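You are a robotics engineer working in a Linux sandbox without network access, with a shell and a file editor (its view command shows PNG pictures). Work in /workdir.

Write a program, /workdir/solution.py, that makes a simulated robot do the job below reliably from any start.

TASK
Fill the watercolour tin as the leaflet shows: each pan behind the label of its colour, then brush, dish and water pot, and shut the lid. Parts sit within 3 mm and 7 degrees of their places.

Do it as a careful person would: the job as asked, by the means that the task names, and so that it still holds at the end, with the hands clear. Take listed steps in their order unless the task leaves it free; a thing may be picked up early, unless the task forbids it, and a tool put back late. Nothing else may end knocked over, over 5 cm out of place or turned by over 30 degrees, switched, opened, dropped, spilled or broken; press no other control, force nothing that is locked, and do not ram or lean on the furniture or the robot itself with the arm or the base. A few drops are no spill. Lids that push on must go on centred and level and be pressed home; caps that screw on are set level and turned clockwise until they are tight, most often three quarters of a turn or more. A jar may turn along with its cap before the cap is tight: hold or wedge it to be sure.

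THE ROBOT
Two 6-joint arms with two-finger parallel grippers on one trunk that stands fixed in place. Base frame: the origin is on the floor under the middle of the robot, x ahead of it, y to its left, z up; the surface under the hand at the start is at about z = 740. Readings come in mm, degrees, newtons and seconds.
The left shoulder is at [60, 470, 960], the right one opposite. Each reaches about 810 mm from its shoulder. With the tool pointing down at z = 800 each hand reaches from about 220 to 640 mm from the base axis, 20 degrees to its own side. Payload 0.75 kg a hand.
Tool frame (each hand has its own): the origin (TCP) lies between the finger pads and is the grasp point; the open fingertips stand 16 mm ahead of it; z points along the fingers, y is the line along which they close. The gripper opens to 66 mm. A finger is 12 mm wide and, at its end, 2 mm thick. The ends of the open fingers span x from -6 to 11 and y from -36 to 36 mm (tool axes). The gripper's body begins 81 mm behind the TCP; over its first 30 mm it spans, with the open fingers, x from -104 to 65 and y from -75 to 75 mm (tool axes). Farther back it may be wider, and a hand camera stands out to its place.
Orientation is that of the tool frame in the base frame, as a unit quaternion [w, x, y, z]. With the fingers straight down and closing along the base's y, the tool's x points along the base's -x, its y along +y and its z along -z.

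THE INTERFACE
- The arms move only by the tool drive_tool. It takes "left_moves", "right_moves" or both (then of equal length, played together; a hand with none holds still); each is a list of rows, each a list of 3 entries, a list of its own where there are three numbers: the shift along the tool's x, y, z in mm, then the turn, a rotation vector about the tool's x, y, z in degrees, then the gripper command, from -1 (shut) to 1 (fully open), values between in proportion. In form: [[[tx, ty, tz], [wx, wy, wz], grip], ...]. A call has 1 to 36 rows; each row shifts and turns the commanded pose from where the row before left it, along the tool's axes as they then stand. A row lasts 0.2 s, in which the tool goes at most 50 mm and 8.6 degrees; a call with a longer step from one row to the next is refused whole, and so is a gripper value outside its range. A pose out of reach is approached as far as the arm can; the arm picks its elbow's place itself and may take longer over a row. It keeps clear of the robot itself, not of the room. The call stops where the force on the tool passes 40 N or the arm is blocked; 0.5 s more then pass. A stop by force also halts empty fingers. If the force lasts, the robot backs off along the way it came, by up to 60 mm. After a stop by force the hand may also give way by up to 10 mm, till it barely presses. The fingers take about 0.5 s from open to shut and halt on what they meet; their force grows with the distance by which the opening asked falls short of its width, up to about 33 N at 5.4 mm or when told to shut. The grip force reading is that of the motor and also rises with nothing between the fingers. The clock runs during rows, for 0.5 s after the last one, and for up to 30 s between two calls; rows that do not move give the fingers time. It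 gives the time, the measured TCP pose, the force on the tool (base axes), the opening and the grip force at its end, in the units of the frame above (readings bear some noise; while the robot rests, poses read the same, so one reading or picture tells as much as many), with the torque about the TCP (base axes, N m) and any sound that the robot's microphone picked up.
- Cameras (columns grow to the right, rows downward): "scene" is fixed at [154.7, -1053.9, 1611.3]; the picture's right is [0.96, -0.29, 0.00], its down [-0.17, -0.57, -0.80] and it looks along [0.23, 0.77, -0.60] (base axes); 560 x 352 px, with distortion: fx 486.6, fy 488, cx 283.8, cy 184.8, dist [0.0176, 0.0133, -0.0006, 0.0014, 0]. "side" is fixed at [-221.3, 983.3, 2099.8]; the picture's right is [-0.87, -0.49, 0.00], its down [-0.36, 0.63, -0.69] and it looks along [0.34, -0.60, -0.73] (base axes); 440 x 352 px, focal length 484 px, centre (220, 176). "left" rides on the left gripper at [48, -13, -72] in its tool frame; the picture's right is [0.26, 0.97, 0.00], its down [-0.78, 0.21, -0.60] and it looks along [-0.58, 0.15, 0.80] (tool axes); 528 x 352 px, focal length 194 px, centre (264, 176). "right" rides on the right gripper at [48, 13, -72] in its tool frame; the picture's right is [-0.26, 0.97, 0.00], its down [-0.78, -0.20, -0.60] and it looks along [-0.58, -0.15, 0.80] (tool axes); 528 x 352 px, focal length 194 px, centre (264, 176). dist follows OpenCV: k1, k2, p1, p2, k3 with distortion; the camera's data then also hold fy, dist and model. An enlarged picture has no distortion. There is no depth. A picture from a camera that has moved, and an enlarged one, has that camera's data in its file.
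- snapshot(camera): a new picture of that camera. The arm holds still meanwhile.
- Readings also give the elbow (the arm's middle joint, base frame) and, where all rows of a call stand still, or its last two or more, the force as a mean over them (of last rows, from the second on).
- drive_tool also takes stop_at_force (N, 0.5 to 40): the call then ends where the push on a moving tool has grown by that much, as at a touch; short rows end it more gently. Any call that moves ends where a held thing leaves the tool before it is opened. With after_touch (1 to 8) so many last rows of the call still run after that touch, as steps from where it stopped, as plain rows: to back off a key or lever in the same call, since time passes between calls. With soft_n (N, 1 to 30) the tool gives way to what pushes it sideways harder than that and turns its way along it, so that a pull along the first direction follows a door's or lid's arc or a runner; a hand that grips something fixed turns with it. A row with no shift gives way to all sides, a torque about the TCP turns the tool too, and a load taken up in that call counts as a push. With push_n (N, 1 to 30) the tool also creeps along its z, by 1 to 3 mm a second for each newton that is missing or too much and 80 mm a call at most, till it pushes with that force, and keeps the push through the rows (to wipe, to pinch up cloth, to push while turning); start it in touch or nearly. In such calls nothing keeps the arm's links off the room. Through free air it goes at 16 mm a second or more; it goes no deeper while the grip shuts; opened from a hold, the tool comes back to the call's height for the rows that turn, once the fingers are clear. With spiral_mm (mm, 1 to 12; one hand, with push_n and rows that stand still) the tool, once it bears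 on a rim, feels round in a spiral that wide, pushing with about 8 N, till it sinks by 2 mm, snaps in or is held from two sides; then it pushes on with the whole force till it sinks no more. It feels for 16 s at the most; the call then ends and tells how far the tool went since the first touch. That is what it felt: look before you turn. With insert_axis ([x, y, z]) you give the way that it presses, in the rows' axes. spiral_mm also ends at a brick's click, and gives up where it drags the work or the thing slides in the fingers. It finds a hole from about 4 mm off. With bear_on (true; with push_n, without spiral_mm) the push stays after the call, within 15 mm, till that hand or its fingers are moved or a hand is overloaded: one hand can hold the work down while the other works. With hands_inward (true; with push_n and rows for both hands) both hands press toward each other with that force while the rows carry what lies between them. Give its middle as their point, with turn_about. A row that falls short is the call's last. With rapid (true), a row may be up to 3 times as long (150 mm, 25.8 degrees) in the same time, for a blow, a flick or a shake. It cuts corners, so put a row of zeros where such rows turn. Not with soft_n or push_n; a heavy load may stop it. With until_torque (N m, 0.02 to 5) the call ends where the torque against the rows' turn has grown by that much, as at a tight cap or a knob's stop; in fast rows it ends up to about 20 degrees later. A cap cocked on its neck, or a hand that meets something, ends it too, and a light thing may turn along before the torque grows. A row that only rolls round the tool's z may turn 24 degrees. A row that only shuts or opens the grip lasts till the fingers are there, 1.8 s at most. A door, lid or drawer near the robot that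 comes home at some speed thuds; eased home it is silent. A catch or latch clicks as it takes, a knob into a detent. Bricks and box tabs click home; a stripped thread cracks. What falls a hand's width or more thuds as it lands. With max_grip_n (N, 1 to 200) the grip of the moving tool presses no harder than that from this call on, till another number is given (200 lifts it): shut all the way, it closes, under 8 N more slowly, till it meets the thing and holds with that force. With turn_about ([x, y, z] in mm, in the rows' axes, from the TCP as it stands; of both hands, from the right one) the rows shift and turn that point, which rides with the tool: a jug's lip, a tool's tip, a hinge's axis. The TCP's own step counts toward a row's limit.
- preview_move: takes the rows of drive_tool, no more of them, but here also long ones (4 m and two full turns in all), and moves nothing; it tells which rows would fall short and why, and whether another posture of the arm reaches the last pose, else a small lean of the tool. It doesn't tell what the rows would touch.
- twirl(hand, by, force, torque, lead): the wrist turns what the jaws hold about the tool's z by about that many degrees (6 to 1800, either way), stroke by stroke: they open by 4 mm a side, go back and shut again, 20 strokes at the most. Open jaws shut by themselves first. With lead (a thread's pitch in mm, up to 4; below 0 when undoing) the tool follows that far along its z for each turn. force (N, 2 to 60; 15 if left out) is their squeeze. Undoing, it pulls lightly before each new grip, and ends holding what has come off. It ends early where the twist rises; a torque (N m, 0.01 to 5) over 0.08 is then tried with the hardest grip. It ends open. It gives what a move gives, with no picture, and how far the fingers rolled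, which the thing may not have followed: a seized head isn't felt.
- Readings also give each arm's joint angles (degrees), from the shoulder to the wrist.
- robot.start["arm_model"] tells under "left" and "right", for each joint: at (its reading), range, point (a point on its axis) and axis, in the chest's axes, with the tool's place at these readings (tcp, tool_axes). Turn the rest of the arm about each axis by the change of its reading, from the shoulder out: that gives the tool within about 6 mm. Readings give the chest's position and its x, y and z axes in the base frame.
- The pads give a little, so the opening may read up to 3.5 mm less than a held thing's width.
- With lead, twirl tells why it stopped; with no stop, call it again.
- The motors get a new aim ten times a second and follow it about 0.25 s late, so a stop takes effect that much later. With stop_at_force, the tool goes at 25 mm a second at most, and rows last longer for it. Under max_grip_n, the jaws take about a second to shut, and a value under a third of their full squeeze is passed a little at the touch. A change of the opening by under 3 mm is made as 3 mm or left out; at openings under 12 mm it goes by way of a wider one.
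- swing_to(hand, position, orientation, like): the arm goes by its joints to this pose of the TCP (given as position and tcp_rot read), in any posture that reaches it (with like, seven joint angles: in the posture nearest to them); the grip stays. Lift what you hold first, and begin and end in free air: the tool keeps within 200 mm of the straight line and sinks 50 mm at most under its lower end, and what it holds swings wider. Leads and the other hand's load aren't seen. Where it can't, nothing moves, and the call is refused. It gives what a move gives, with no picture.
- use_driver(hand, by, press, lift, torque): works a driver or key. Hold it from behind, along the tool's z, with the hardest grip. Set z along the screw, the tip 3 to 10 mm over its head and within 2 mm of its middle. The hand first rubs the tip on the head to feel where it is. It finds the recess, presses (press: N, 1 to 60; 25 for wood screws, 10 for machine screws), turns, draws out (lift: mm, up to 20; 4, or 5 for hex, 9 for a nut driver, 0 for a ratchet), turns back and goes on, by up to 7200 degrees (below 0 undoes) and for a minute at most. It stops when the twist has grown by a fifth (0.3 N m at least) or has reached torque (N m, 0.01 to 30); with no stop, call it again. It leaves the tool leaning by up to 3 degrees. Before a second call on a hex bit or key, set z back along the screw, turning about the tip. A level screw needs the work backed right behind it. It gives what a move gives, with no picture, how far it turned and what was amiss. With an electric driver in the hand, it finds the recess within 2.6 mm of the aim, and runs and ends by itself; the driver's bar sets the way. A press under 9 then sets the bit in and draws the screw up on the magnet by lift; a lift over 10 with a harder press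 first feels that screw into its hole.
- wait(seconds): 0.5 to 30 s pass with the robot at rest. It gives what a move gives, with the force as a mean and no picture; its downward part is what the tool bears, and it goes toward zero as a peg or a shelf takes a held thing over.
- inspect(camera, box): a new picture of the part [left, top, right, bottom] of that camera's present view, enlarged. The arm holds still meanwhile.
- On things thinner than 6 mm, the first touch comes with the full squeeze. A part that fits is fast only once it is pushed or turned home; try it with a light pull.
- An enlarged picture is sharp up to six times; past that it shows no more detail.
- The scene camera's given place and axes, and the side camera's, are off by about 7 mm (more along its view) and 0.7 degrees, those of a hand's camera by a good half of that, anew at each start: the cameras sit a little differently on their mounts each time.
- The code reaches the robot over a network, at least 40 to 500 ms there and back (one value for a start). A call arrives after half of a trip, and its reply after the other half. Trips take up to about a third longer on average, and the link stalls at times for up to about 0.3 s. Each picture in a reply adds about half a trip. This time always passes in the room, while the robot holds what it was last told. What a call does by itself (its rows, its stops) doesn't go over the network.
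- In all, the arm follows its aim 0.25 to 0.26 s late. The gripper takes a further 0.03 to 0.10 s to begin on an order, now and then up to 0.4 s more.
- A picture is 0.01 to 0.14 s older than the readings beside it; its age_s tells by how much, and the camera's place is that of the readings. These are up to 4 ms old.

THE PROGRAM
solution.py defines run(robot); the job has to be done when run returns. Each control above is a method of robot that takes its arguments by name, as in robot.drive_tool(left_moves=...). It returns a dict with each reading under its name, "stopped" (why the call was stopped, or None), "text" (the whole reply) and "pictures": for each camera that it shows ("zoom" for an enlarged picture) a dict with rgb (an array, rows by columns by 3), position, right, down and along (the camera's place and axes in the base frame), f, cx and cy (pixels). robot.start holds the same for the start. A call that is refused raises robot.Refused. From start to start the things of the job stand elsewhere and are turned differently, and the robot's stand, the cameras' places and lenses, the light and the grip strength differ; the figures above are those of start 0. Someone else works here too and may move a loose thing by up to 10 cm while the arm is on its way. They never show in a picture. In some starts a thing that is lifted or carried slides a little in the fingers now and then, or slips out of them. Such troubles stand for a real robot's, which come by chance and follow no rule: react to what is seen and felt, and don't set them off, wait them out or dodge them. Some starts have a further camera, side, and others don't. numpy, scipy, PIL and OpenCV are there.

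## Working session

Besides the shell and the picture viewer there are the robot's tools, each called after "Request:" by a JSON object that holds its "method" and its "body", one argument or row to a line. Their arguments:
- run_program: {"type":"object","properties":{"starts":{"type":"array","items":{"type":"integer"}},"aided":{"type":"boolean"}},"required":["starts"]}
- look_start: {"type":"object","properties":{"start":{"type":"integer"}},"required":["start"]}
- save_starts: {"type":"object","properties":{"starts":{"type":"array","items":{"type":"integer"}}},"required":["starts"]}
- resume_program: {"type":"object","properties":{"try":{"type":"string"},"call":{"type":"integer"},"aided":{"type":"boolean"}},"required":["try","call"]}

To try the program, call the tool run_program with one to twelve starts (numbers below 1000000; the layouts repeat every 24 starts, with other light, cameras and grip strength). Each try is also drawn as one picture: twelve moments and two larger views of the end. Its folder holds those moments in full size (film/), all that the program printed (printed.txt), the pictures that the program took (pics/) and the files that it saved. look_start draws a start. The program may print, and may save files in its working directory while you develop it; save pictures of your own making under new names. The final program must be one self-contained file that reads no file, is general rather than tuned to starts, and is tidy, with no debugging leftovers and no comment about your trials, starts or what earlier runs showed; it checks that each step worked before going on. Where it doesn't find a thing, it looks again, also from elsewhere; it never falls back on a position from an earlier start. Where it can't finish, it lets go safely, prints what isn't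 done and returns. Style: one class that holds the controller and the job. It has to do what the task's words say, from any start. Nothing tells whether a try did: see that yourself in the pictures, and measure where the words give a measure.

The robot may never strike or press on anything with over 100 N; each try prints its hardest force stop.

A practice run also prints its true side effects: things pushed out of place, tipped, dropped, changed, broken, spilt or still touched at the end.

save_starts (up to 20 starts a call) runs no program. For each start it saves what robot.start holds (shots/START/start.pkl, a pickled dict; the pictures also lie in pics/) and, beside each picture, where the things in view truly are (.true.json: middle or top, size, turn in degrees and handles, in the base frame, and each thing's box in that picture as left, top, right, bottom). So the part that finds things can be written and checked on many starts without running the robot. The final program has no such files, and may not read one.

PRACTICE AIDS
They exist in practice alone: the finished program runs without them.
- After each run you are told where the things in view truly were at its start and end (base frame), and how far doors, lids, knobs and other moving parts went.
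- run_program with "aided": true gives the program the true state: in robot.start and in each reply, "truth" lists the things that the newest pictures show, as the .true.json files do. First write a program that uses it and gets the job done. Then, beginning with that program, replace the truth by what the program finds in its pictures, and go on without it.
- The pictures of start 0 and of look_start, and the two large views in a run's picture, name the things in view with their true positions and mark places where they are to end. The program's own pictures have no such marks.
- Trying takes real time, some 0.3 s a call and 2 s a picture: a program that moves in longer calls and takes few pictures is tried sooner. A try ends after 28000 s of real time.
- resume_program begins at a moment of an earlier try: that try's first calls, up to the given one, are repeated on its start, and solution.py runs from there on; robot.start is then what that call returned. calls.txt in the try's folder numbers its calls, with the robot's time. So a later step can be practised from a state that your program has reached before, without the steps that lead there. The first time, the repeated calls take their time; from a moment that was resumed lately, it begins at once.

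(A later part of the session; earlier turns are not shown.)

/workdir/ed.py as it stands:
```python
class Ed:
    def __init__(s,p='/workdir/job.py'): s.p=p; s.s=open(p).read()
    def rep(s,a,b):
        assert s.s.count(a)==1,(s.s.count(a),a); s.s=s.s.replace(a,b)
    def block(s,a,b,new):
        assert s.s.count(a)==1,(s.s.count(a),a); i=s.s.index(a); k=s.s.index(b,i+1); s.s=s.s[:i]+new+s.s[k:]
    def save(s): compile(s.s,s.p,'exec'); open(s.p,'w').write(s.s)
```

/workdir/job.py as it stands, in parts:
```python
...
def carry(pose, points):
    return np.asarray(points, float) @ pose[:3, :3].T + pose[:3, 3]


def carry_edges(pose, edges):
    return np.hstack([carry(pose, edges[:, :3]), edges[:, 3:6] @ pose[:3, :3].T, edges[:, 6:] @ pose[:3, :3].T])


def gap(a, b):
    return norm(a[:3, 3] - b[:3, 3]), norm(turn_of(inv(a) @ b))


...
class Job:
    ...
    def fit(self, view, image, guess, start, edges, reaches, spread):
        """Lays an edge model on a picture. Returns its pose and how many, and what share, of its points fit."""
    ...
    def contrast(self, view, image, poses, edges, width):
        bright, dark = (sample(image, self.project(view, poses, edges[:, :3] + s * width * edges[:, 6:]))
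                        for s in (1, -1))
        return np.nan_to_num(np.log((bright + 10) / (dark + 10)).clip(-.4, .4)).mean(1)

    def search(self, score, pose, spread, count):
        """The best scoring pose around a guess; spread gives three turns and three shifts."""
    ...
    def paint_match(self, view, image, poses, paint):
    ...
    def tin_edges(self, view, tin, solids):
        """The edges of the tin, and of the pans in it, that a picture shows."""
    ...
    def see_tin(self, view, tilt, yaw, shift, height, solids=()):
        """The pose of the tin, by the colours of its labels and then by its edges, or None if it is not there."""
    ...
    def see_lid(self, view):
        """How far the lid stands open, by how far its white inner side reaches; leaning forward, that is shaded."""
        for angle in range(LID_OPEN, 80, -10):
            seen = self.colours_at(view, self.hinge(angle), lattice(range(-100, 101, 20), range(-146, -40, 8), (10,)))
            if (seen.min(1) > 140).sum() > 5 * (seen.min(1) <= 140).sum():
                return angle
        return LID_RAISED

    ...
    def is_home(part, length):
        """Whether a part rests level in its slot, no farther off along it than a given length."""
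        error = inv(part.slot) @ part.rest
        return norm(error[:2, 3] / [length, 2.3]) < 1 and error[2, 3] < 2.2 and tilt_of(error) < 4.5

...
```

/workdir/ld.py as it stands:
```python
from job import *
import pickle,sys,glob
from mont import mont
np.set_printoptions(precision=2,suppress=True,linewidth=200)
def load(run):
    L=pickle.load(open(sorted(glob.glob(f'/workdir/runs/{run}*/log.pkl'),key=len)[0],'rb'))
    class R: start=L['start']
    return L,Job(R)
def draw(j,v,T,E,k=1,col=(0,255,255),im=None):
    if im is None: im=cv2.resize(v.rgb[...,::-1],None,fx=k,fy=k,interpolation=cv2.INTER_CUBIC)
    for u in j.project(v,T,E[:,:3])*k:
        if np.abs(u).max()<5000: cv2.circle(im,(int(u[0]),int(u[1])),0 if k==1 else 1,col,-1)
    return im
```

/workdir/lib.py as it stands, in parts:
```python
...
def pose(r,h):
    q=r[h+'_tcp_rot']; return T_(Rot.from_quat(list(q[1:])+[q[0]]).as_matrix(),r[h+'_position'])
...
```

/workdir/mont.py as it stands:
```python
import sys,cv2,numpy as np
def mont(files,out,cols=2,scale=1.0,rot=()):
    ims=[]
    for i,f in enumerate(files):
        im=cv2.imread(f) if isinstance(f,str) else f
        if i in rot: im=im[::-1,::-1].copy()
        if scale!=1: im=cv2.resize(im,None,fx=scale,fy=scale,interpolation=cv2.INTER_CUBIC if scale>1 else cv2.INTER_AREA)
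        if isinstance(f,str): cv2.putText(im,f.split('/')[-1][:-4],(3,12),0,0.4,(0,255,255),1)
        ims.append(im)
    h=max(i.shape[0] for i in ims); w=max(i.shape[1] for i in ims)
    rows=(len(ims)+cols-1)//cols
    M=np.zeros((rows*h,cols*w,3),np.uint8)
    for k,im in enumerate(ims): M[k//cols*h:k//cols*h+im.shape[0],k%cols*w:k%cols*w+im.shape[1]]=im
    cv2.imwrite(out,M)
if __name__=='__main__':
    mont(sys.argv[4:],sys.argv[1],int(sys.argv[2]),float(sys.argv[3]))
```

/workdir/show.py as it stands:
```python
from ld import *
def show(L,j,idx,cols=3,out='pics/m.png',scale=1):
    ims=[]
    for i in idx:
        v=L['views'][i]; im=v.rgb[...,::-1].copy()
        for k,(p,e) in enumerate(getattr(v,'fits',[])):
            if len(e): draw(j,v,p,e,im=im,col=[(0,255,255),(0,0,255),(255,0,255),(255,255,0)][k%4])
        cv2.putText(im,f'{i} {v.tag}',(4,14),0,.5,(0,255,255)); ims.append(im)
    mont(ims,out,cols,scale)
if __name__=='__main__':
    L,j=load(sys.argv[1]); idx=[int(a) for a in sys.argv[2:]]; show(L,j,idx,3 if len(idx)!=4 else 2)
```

View /workdir/pics/m.png

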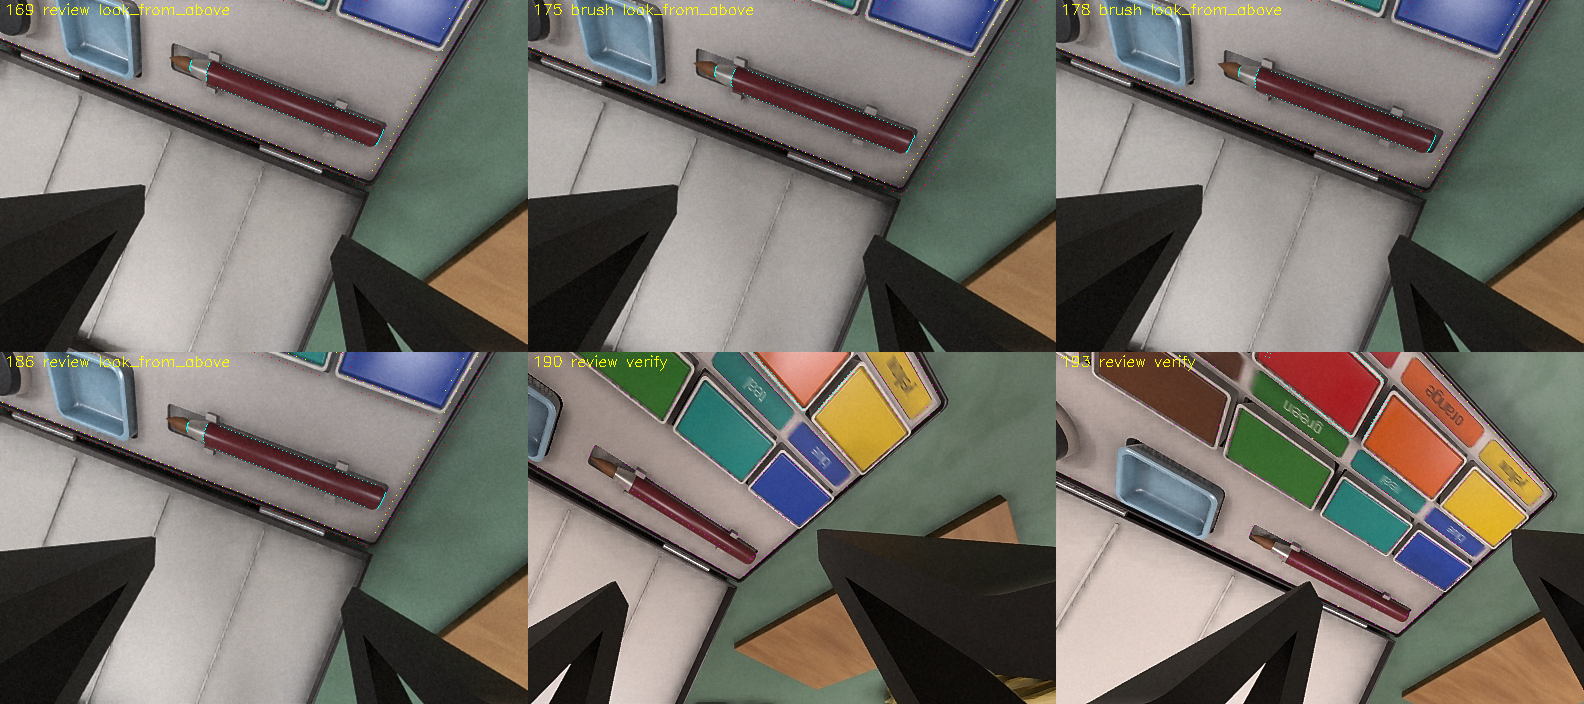

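```bash
cd /workdir; cat > v1.py <<'E'
from ld import *
L,j=load('041_start65')
ims=[]
for i in (169,178):
    v=L['views'][i]
    c=[c for c in v.calls if c[0]=='tin'][0]
    for p,(s,r) in zip(j.parts,c[1]): p.seated,p.rest=s,r
    E=j.tin_edges(v,c[5],c[3][4])
    im=draw(j,v,c[5],E,k=3)
    ims.append(im); print(len(E),carry(inv(c[5]),v.camera[:3,3]))
mont(ims,'pics/m.png',1,1)
E
python v1.py
```

```text
82 [-95.43   0.72 170.16]
90 [-91.19  -1.23 165.07]
```

View /workdir/pics/m.png

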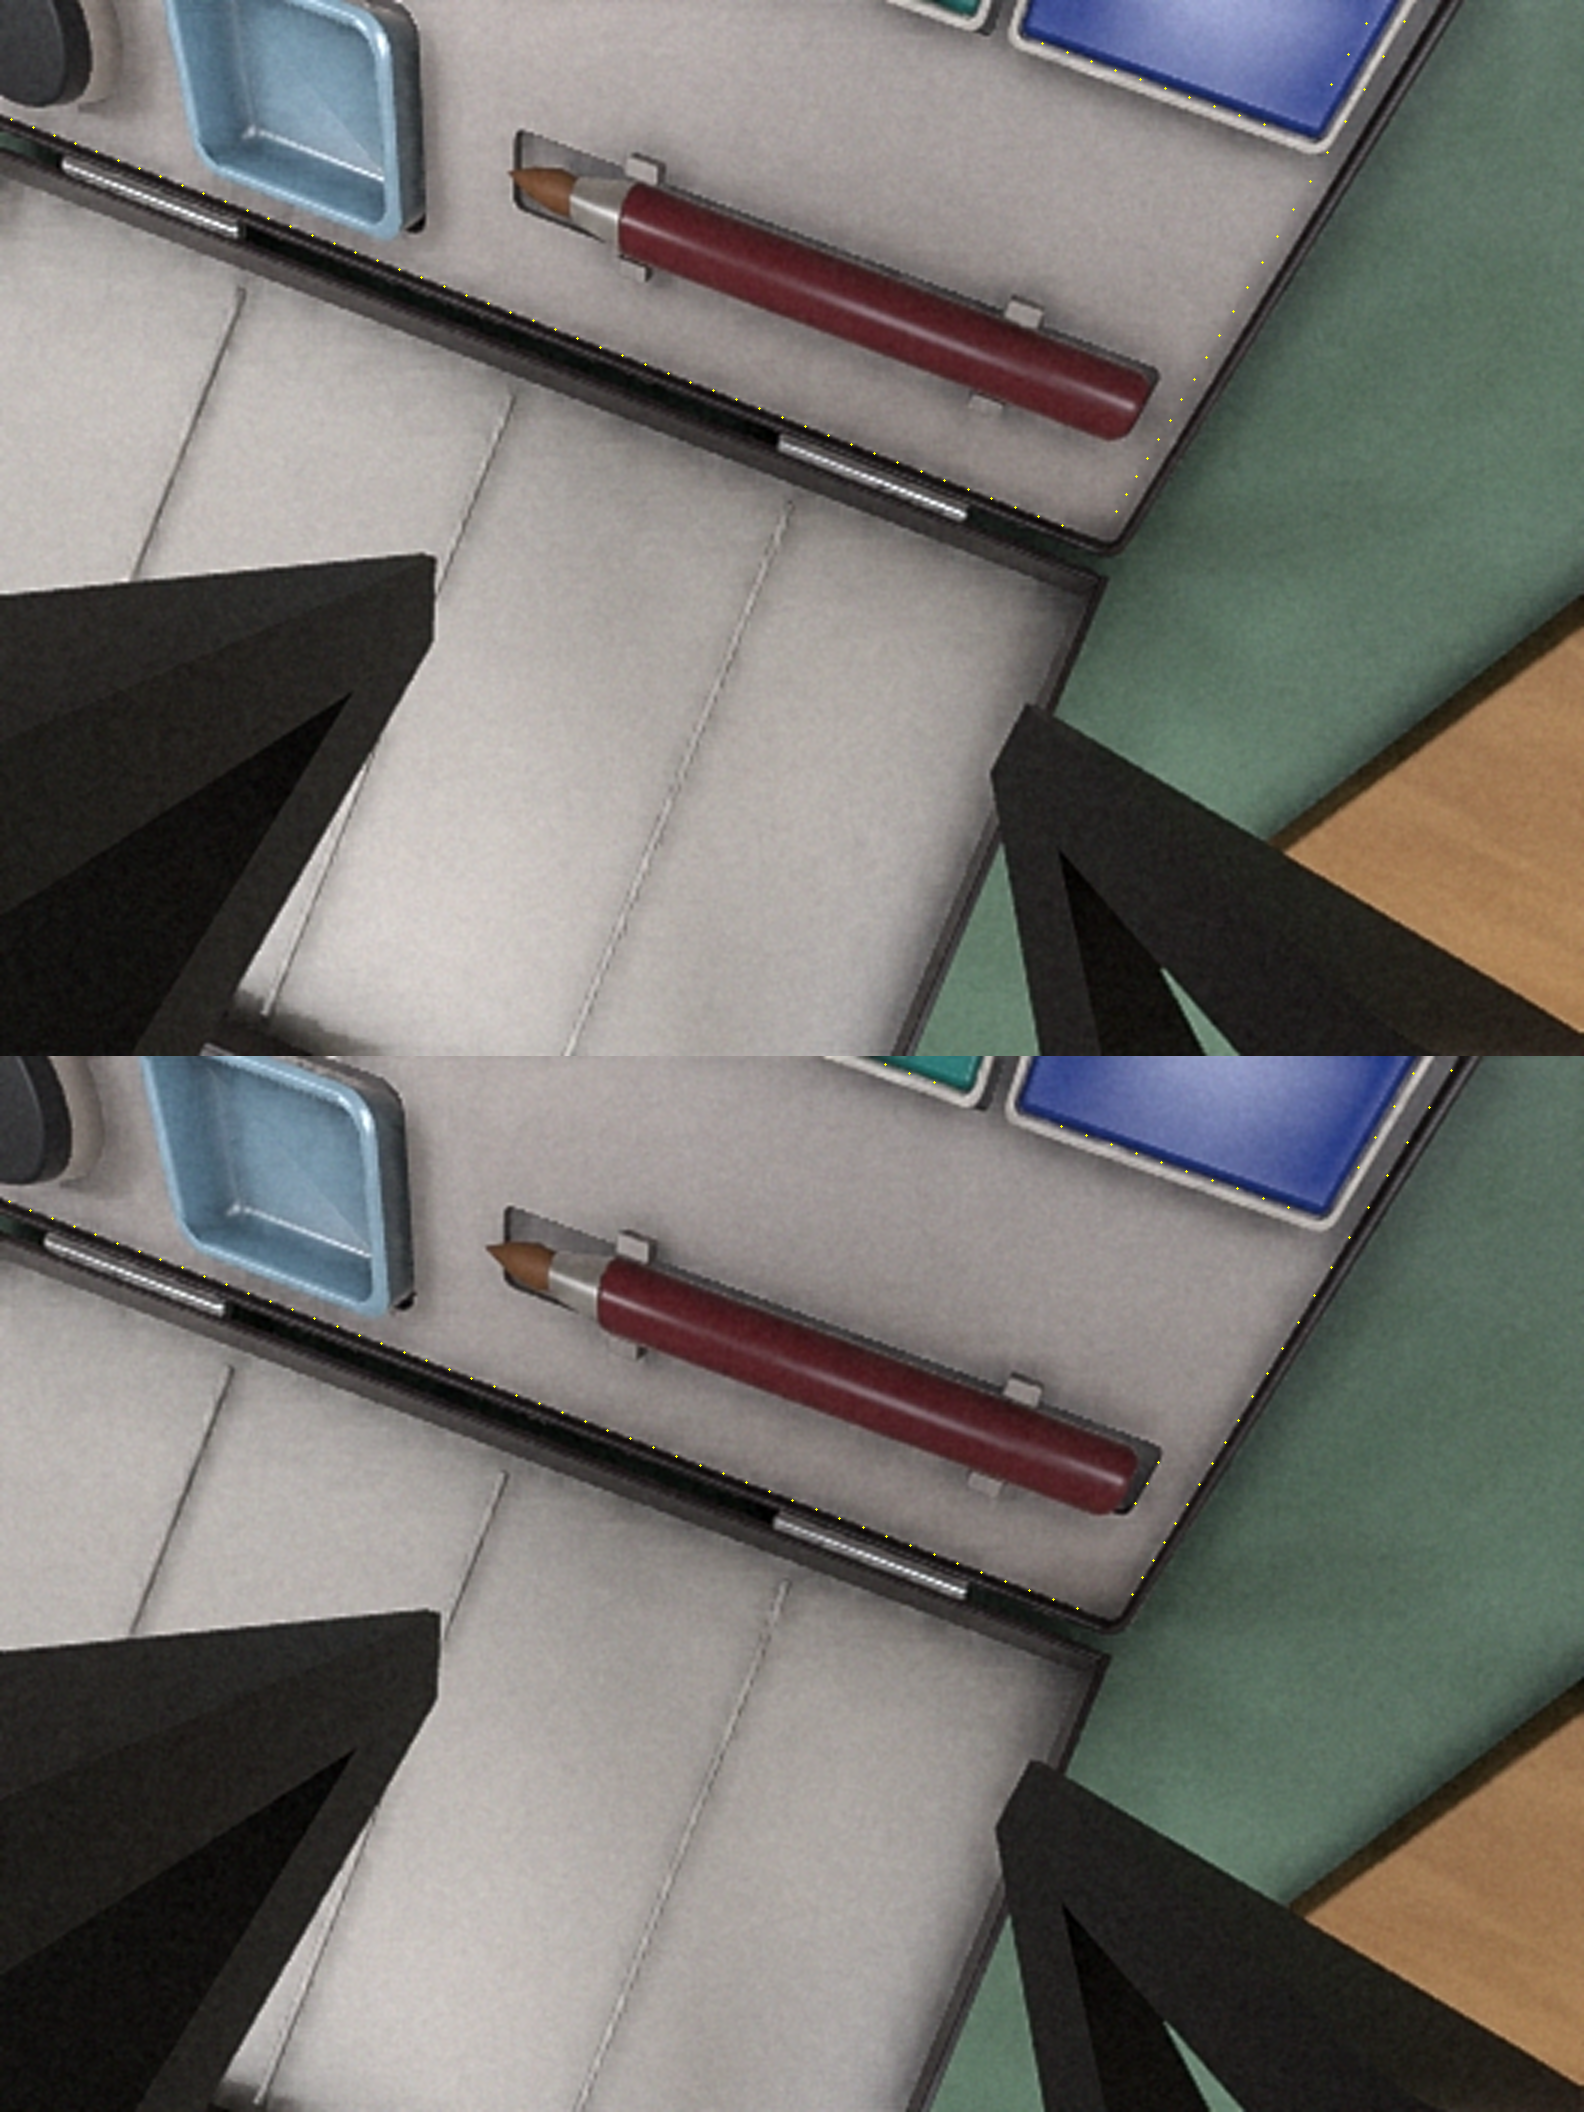

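```bash
cd /workdir; cp job.py dev/job_v6.py; python - <<'E'
from ed import Ed
e=Ed()
e.rep("""                best = max(best, (share - .02 * min(away / shift, 3) ** 2, pose @ inv(pivot)), key=lambda fit: fit[0])
""","""                score = share + 2 * self.contrast(view, image, pose[None], edges, 1)[0] - .02 * min(away / shift, 3) ** 2
                best = max(best, (score, pose @ inv(pivot)), key=lambda fit: fit[0])
""")
e.save()
E
cat > tinre.py <<'E'
from ld import *
from multiprocessing import Pool
import os
def go(d):
    L,j=load(d); out=[]; n=0
    for i,v in enumerate(L['views']):
        for c in v.calls:
            if c[0]!='tin' or c[3][2]>9: continue
            for p,(s,r) in zip(j.parts,c[1]): p.seated,p.rest=s,r
            j.tin=c[2]; r=j.see_tin(v,*c[3],**c[4]); n+=1
            if (r is None)!=(c[5] is None): out.append((d,i,v.tag,'old',c[5] is not None,'new',r is not None))
            elif r is not None:
                P=[[0,0,0],[-100,0,0],[100,0,0]]
                e=(carry(r,P)-carry(c[5],P))@r[:3,:3]
                if norm(e,axis=1).min()>.8: out.append((d,i,v.tag,e[0].round(1)))
    return n,out
if __name__=='__main__':
    ds=[os.path.basename(d) for r in sys.argv[1:] for d in glob.glob(f'runs/{r}_start*')]
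    with Pool(os.cpu_count()) as p:
        for n,o in p.map(go,ds):
            print(n)
            for x in o: print(*x)
E
nproc; time OMP_NUM_THREADS=1 timeout 560 python tinre.py 041
```

```text
2
62
60
58
61
58
58
86
041_start65 169 review look_from_above [-2.8  0.  -0. ]
041_start65 186 review look_from_above [-2.7 -0.   0.1]
61
real	1m27.384s
user	2m27.735s
sys	0m5.622s
```

```bash
cd /workdir; cat > v2.py <<'E'
from ld import *
L,j=load('041_start65')
of=Job.fit
def fit(s,view,image,guess,start,edges,*a):
    r=of(s,view,image,guess,start,edges,*a); print('   start',(inv(guess)@start)[:3,3],'->',(inv(guess)@r[0])[:3,3],r[1],round(r[2],2),s.contrast(view,image,r[0][None],edges,1)); return r
Job.fit=fit
for i in (175,170,187,169):
    v=L['views'][i]
    c=[c for c in v.calls if c[0]=='tin'][0]
    for p,(s,r) in zip(j.parts,c[1]): p.seated,p.rest=s,r
    for k in range(3):
        j.tin=c[2]; r=j.see_tin(v,*c[3],**c[4]); print(i,None if r is None else (inv(c[2])@r)[:3,3])
E
python v2.py; python show.py 041_start65 170 187
```

```text
   start [0. 0. 0.] -> [ 0.03 -0.88 -0.29] 76 0.88 [0.32]
   start [-11.57   3.26  -0.87] -> [-11.82   1.9   -0.07] 49 0.46 [0.08]
   start [-2.42 -0.64 -0.44] -> [-2.66 -0.87 -0.31] 85 0.93 [0.39]
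175 [-2.7  -0.67 -0.62]
   start [0. 0. 0.] -> [ 0.03 -0.88 -0.29] 76 0.88 [0.32]
   start [-11.82   3.6   -3.38] -> [-11.82   1.91  -0.08] 50 0.47 [0.08]
   start [-3.64  0.07 -4.25] -> [-2.66 -0.87 -0.31] 85 0.92 [0.38]
175 [-2.7  -0.68 -0.62]
   start [0. 0. 0.] -> [ 0.03 -0.88 -0.29] 76 0.88 [0.32]
   start [-11.45   3.34  -1.67] -> [-11.82   1.89  -0.08] 49 0.49 [0.09]
   start [-3.45 -0.11 -2.03] -> [-2.66 -0.87 -0.31] 85 0.93 [0.39]
175 [-2.7  -0.68 -0.62]
   start [0. 0. 0.] -> [-0.1   0.4  -0.22] 67 0.68 [0.32]
   start [-13.97   3.81  -1.12] -> [-13.18   2.13  -0.03] 57 0.45 [0.15]
   start [-2.08  0.06  0.14] -> [-2.93  0.35 -0.33] 76 0.74 [0.38]
170 None
   start [0. 0. 0.] -> [-0.1   0.4  -0.22] 67 0.68 [0.32]
   start [-14.5    4.45  -0.73] -> [-13.4    2.38   0.06] 53 0.42 [0.15]
   start [-2.31  0.07  0.23] -> [-2.93  0.35 -0.33] 76 0.74 [0.38]
170 None
   start [0. 0. 0.] -> [-0.1   0.4  -0.22] 67 0.68 [0.32]
   start [-6.19 22.37  0.65] -> [-4.73 23.23  0.01] 30 0.2 [0.02]
   start [-2.64 30.6   0.69] -> [-2.84 31.55 -0.04] 69 0.38 [0.09]
170 None
   start [-0.  0.  0.] -> [-0.15 -0.14 -0.04] 94 0.75 [0.3]
   start [-7.78  4.8  -0.44] -> [-7.48  3.8   0.  ] 32 0.22 [-0.01]
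   start [-2.94  0.04 -0.86] -> [-2.83 -0.12 -0.11] 102 0.79 [0.35]
187 None
   start [-0.  0.  0.] -> [-0.15 -0.14 -0.04] 94 0.75 [0.3]
   start [-7.96  4.7  -1.57] -> [-7.41  3.12 -0.08] 36 0.24 [0.05]
   start [-3.26  0.25 -0.59] -> [-2.83 -0.12 -0.11] 102 0.79 [0.35]
187 None
   start [-0.  0.  0.] -> [-0.15 -0.14 -0.04] 94 0.75 [0.3]
   start [-8.05  4.85 -2.18] -> [-7.44  3.45 -0.07] 36 0.24 [0.02]
   start [-3.48  0.33 -1.67] -> [-2.83 -0.12 -0.12] 100 0.78 [0.35]
187 None
   start [0. 0. 0.] -> [ 0.05 -0.64 -0.12] 79 0.95 [0.33]
   start [-12.43   4.14  -2.96] -> [-12.04   2.32  -0.04] 50 0.49 [0.08]
   start [-14.52   0.12  -1.74] -> [-13.71  -0.61  -0.09] 63 0.66 [0.24]
169 [ 0.11 -0.92  0.07]
   start [0. 0. 0.] -> [ 0.05 -0.64 -0.12] 79 0.95 [0.33]
   start [-12.11   4.22  -2.71] -> [-11.48   2.33  -0.12] 38 0.37 [0.08]
   start [-2.3  -0.11 -2.51] -> [-1.63 -0.36  0.04] 55 0.63 [0.26]
169 [ 0.11 -0.92  0.07]
   start [0. 0. 0.] -> [ 0.05 -0.64 -0.12] 79 0.95 [0.33]
   start [-12.22   4.21  -2.72] -> [-12.03   2.36  -0.06] 52 0.5 [0.08]
   start [-14.52   0.21  -2.36] -> [-13.7   -0.61  -0.09] 63 0.66 [0.24]
169 [ 0.11 -0.92  0.07]
```

View /workdir/pics/m.png

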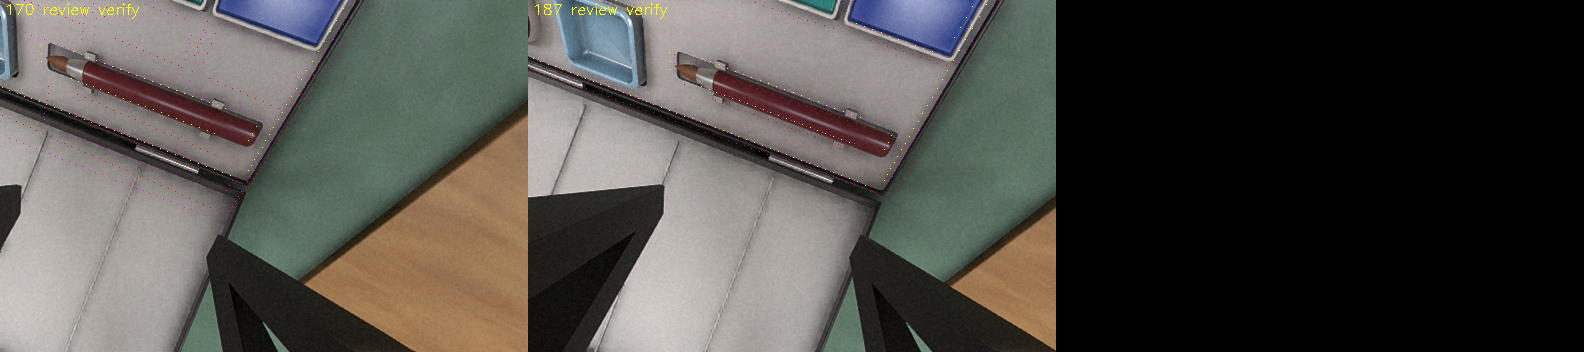

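```bash
cd /workdir; python - <<'E'
from ed import Ed
e=Ed()
e.block("""        edges = carry_edges(inv(pivot), self.tin_edges(view, rough @ inv(pivot), solids))
        if len(edges) < 30:""","""    def see_lid(self""","""
        def edges_at(pose):
            return carry_edges(inv(pivot), self.tin_edges(view, pose @ inv(pivot), solids))

        starts = []
        for start in (guess, rough):
            edges = edges_at(start)
            if len(edges) >= 30:
                edges = edges[::1 + len(edges) // 200]
                starts += [start, self.search(lambda poses: self.contrast(view, image, poses, edges, 1), start,
                                              np.array([tilt / 3, tilt / 3, 1.5, 3, 3, height / 2]), 4000)[0]]
        best = 0, None
        for start in starts:
            edges = edges_at(start)
            pose, hits, share = self.fit(view, image, guess, start, edges, (5, 3, 2),
                                         np.array([tilt, tilt, 25, 50, 50, height]) / 3)
            painted, away = self.paint_match(view, colours, pose[None] @ inv(pivot), paint), gap(pose, guess)[0]
            if hits >= 30 and (share > .55 and painted > max(.6, .8 * match) or share > .8 and away < 6 and match < .8):
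                score = share + 2 * self.contrast(view, image, pose[None], edges, 1)[0]
                best = max(best, (score - .02 * min(away / shift, 3) ** 2, pose @ inv(pivot)), key=lambda fit: fit[0])
        return best[1]

""")
e.rep("""        part.seated, part.rest = False, None
        for yaw in (90, 60, 120):
            place = carry(self.tin, part.slot[:3, 3])
""","""        length, part.seated, part.rest = 1.8 if brush and not part.seated else 2.3, False, None
        for yaw in (90, 60, 120):
            place = carry(self.tin, part.slot[:3, 3] + brush * np.array([5, -30, 0]))
""")
e.rep("self.is_home(part, 1.8 if brush else 2.3)","self.is_home(part, length)")
e.rep("lambda: self.full, 2)","lambda: self.full, 4)")
e.save()
E
sed -n '/def see_tin/,/def see_lid/p' job.py; awk 'length>120' job.py; time OMP_NUM_THREADS=1 timeout 560 python tinre.py 041
```

```text
    def see_tin(self, view, tilt, yaw, shift, height, solids=()):
        """The pose of the tin, by the colours of its labels and then by its edges, or None if it is not there."""
        paint = np.vstack([TIN_PAINT] + [[[*point, *part.paint] for point in carry(part.slot, part.kind.patch[::4])]
                                         for part in self.parts if part.seated and part.kind is PAN])
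        image, colours = self.tone(view), chroma(cv2.GaussianBlur(view.rgb, (0, 0), 1))
        colours[self.hidden(view, solids)] = np.nan
        below = carry(inv(self.tin), carry(view.camera, [0, 0, 60])) * [1, 0, 0] + [0, -20, 0]
        pivot = frame(below.clip(-100, 100))
        guess = level([*carry(self.tin, pivot[:3, 3])[:2], INSERT], yaw_of(self.tin))
        rough, match = self.search(lambda poses: self.paint_match(view, colours, poses @ inv(pivot), paint), guess,
                                   np.array([tilt, tilt, yaw, shift, shift, height]), int(2500 + 10 * shift ** 2))

        def edges_at(pose):
            return carry_edges(inv(pivot), self.tin_edges(view, pose @ inv(pivot), solids))

        starts = []
        for start in (guess, rough):
            edges = edges_at(start)
            if len(edges) >= 30:
                edges = edges[::1 + len(edges) // 200]
                starts += [start, self.search(lambda poses: self.contrast(view, image, poses, edges, 1), start,
                                              np.array([tilt / 3, tilt / 3, 1.5, 3, 3, height / 2]), 4000)[0]]
        best = 0, None
        for start in starts:
            edges = edges_at(start)
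            pose, hits, share = self.fit(view, image, guess, start, edges, (5, 3, 2),
                                         np.array([tilt, tilt, 25, 50, 50, height]) / 3)
            painted, away = self.paint_match(view, colours, pose[None] @ inv(pivot), paint), gap(pose, guess)[0]
            if hits >= 30 and (share > .55 and painted > max(.6, .8 * match) or share > .8 and away < 6 and match < .8):
                score = share + 2 * self.contrast(view, image, pose[None], edges, 1)[0]
                best = max(best, (score - .02 * min(away / shift, 3) ** 2, pose @ inv(pivot)), key=lambda fit: fit[0])
        return best[1]

    def see_lid(self, view):
62
60
58
61
58
58
86
041_start65 122 brush see_both old False new True
041_start65 169 review look_from_above [-2.8  0.  -0. ]
041_start65 175 brush look_from_above [-2.7  0.  -0.1]
041_start65 186 review look_from_above [-2.7 -0.   0.1]
61
real	1m58.706s
user	3m10.545s
sys	0m7.796s
```

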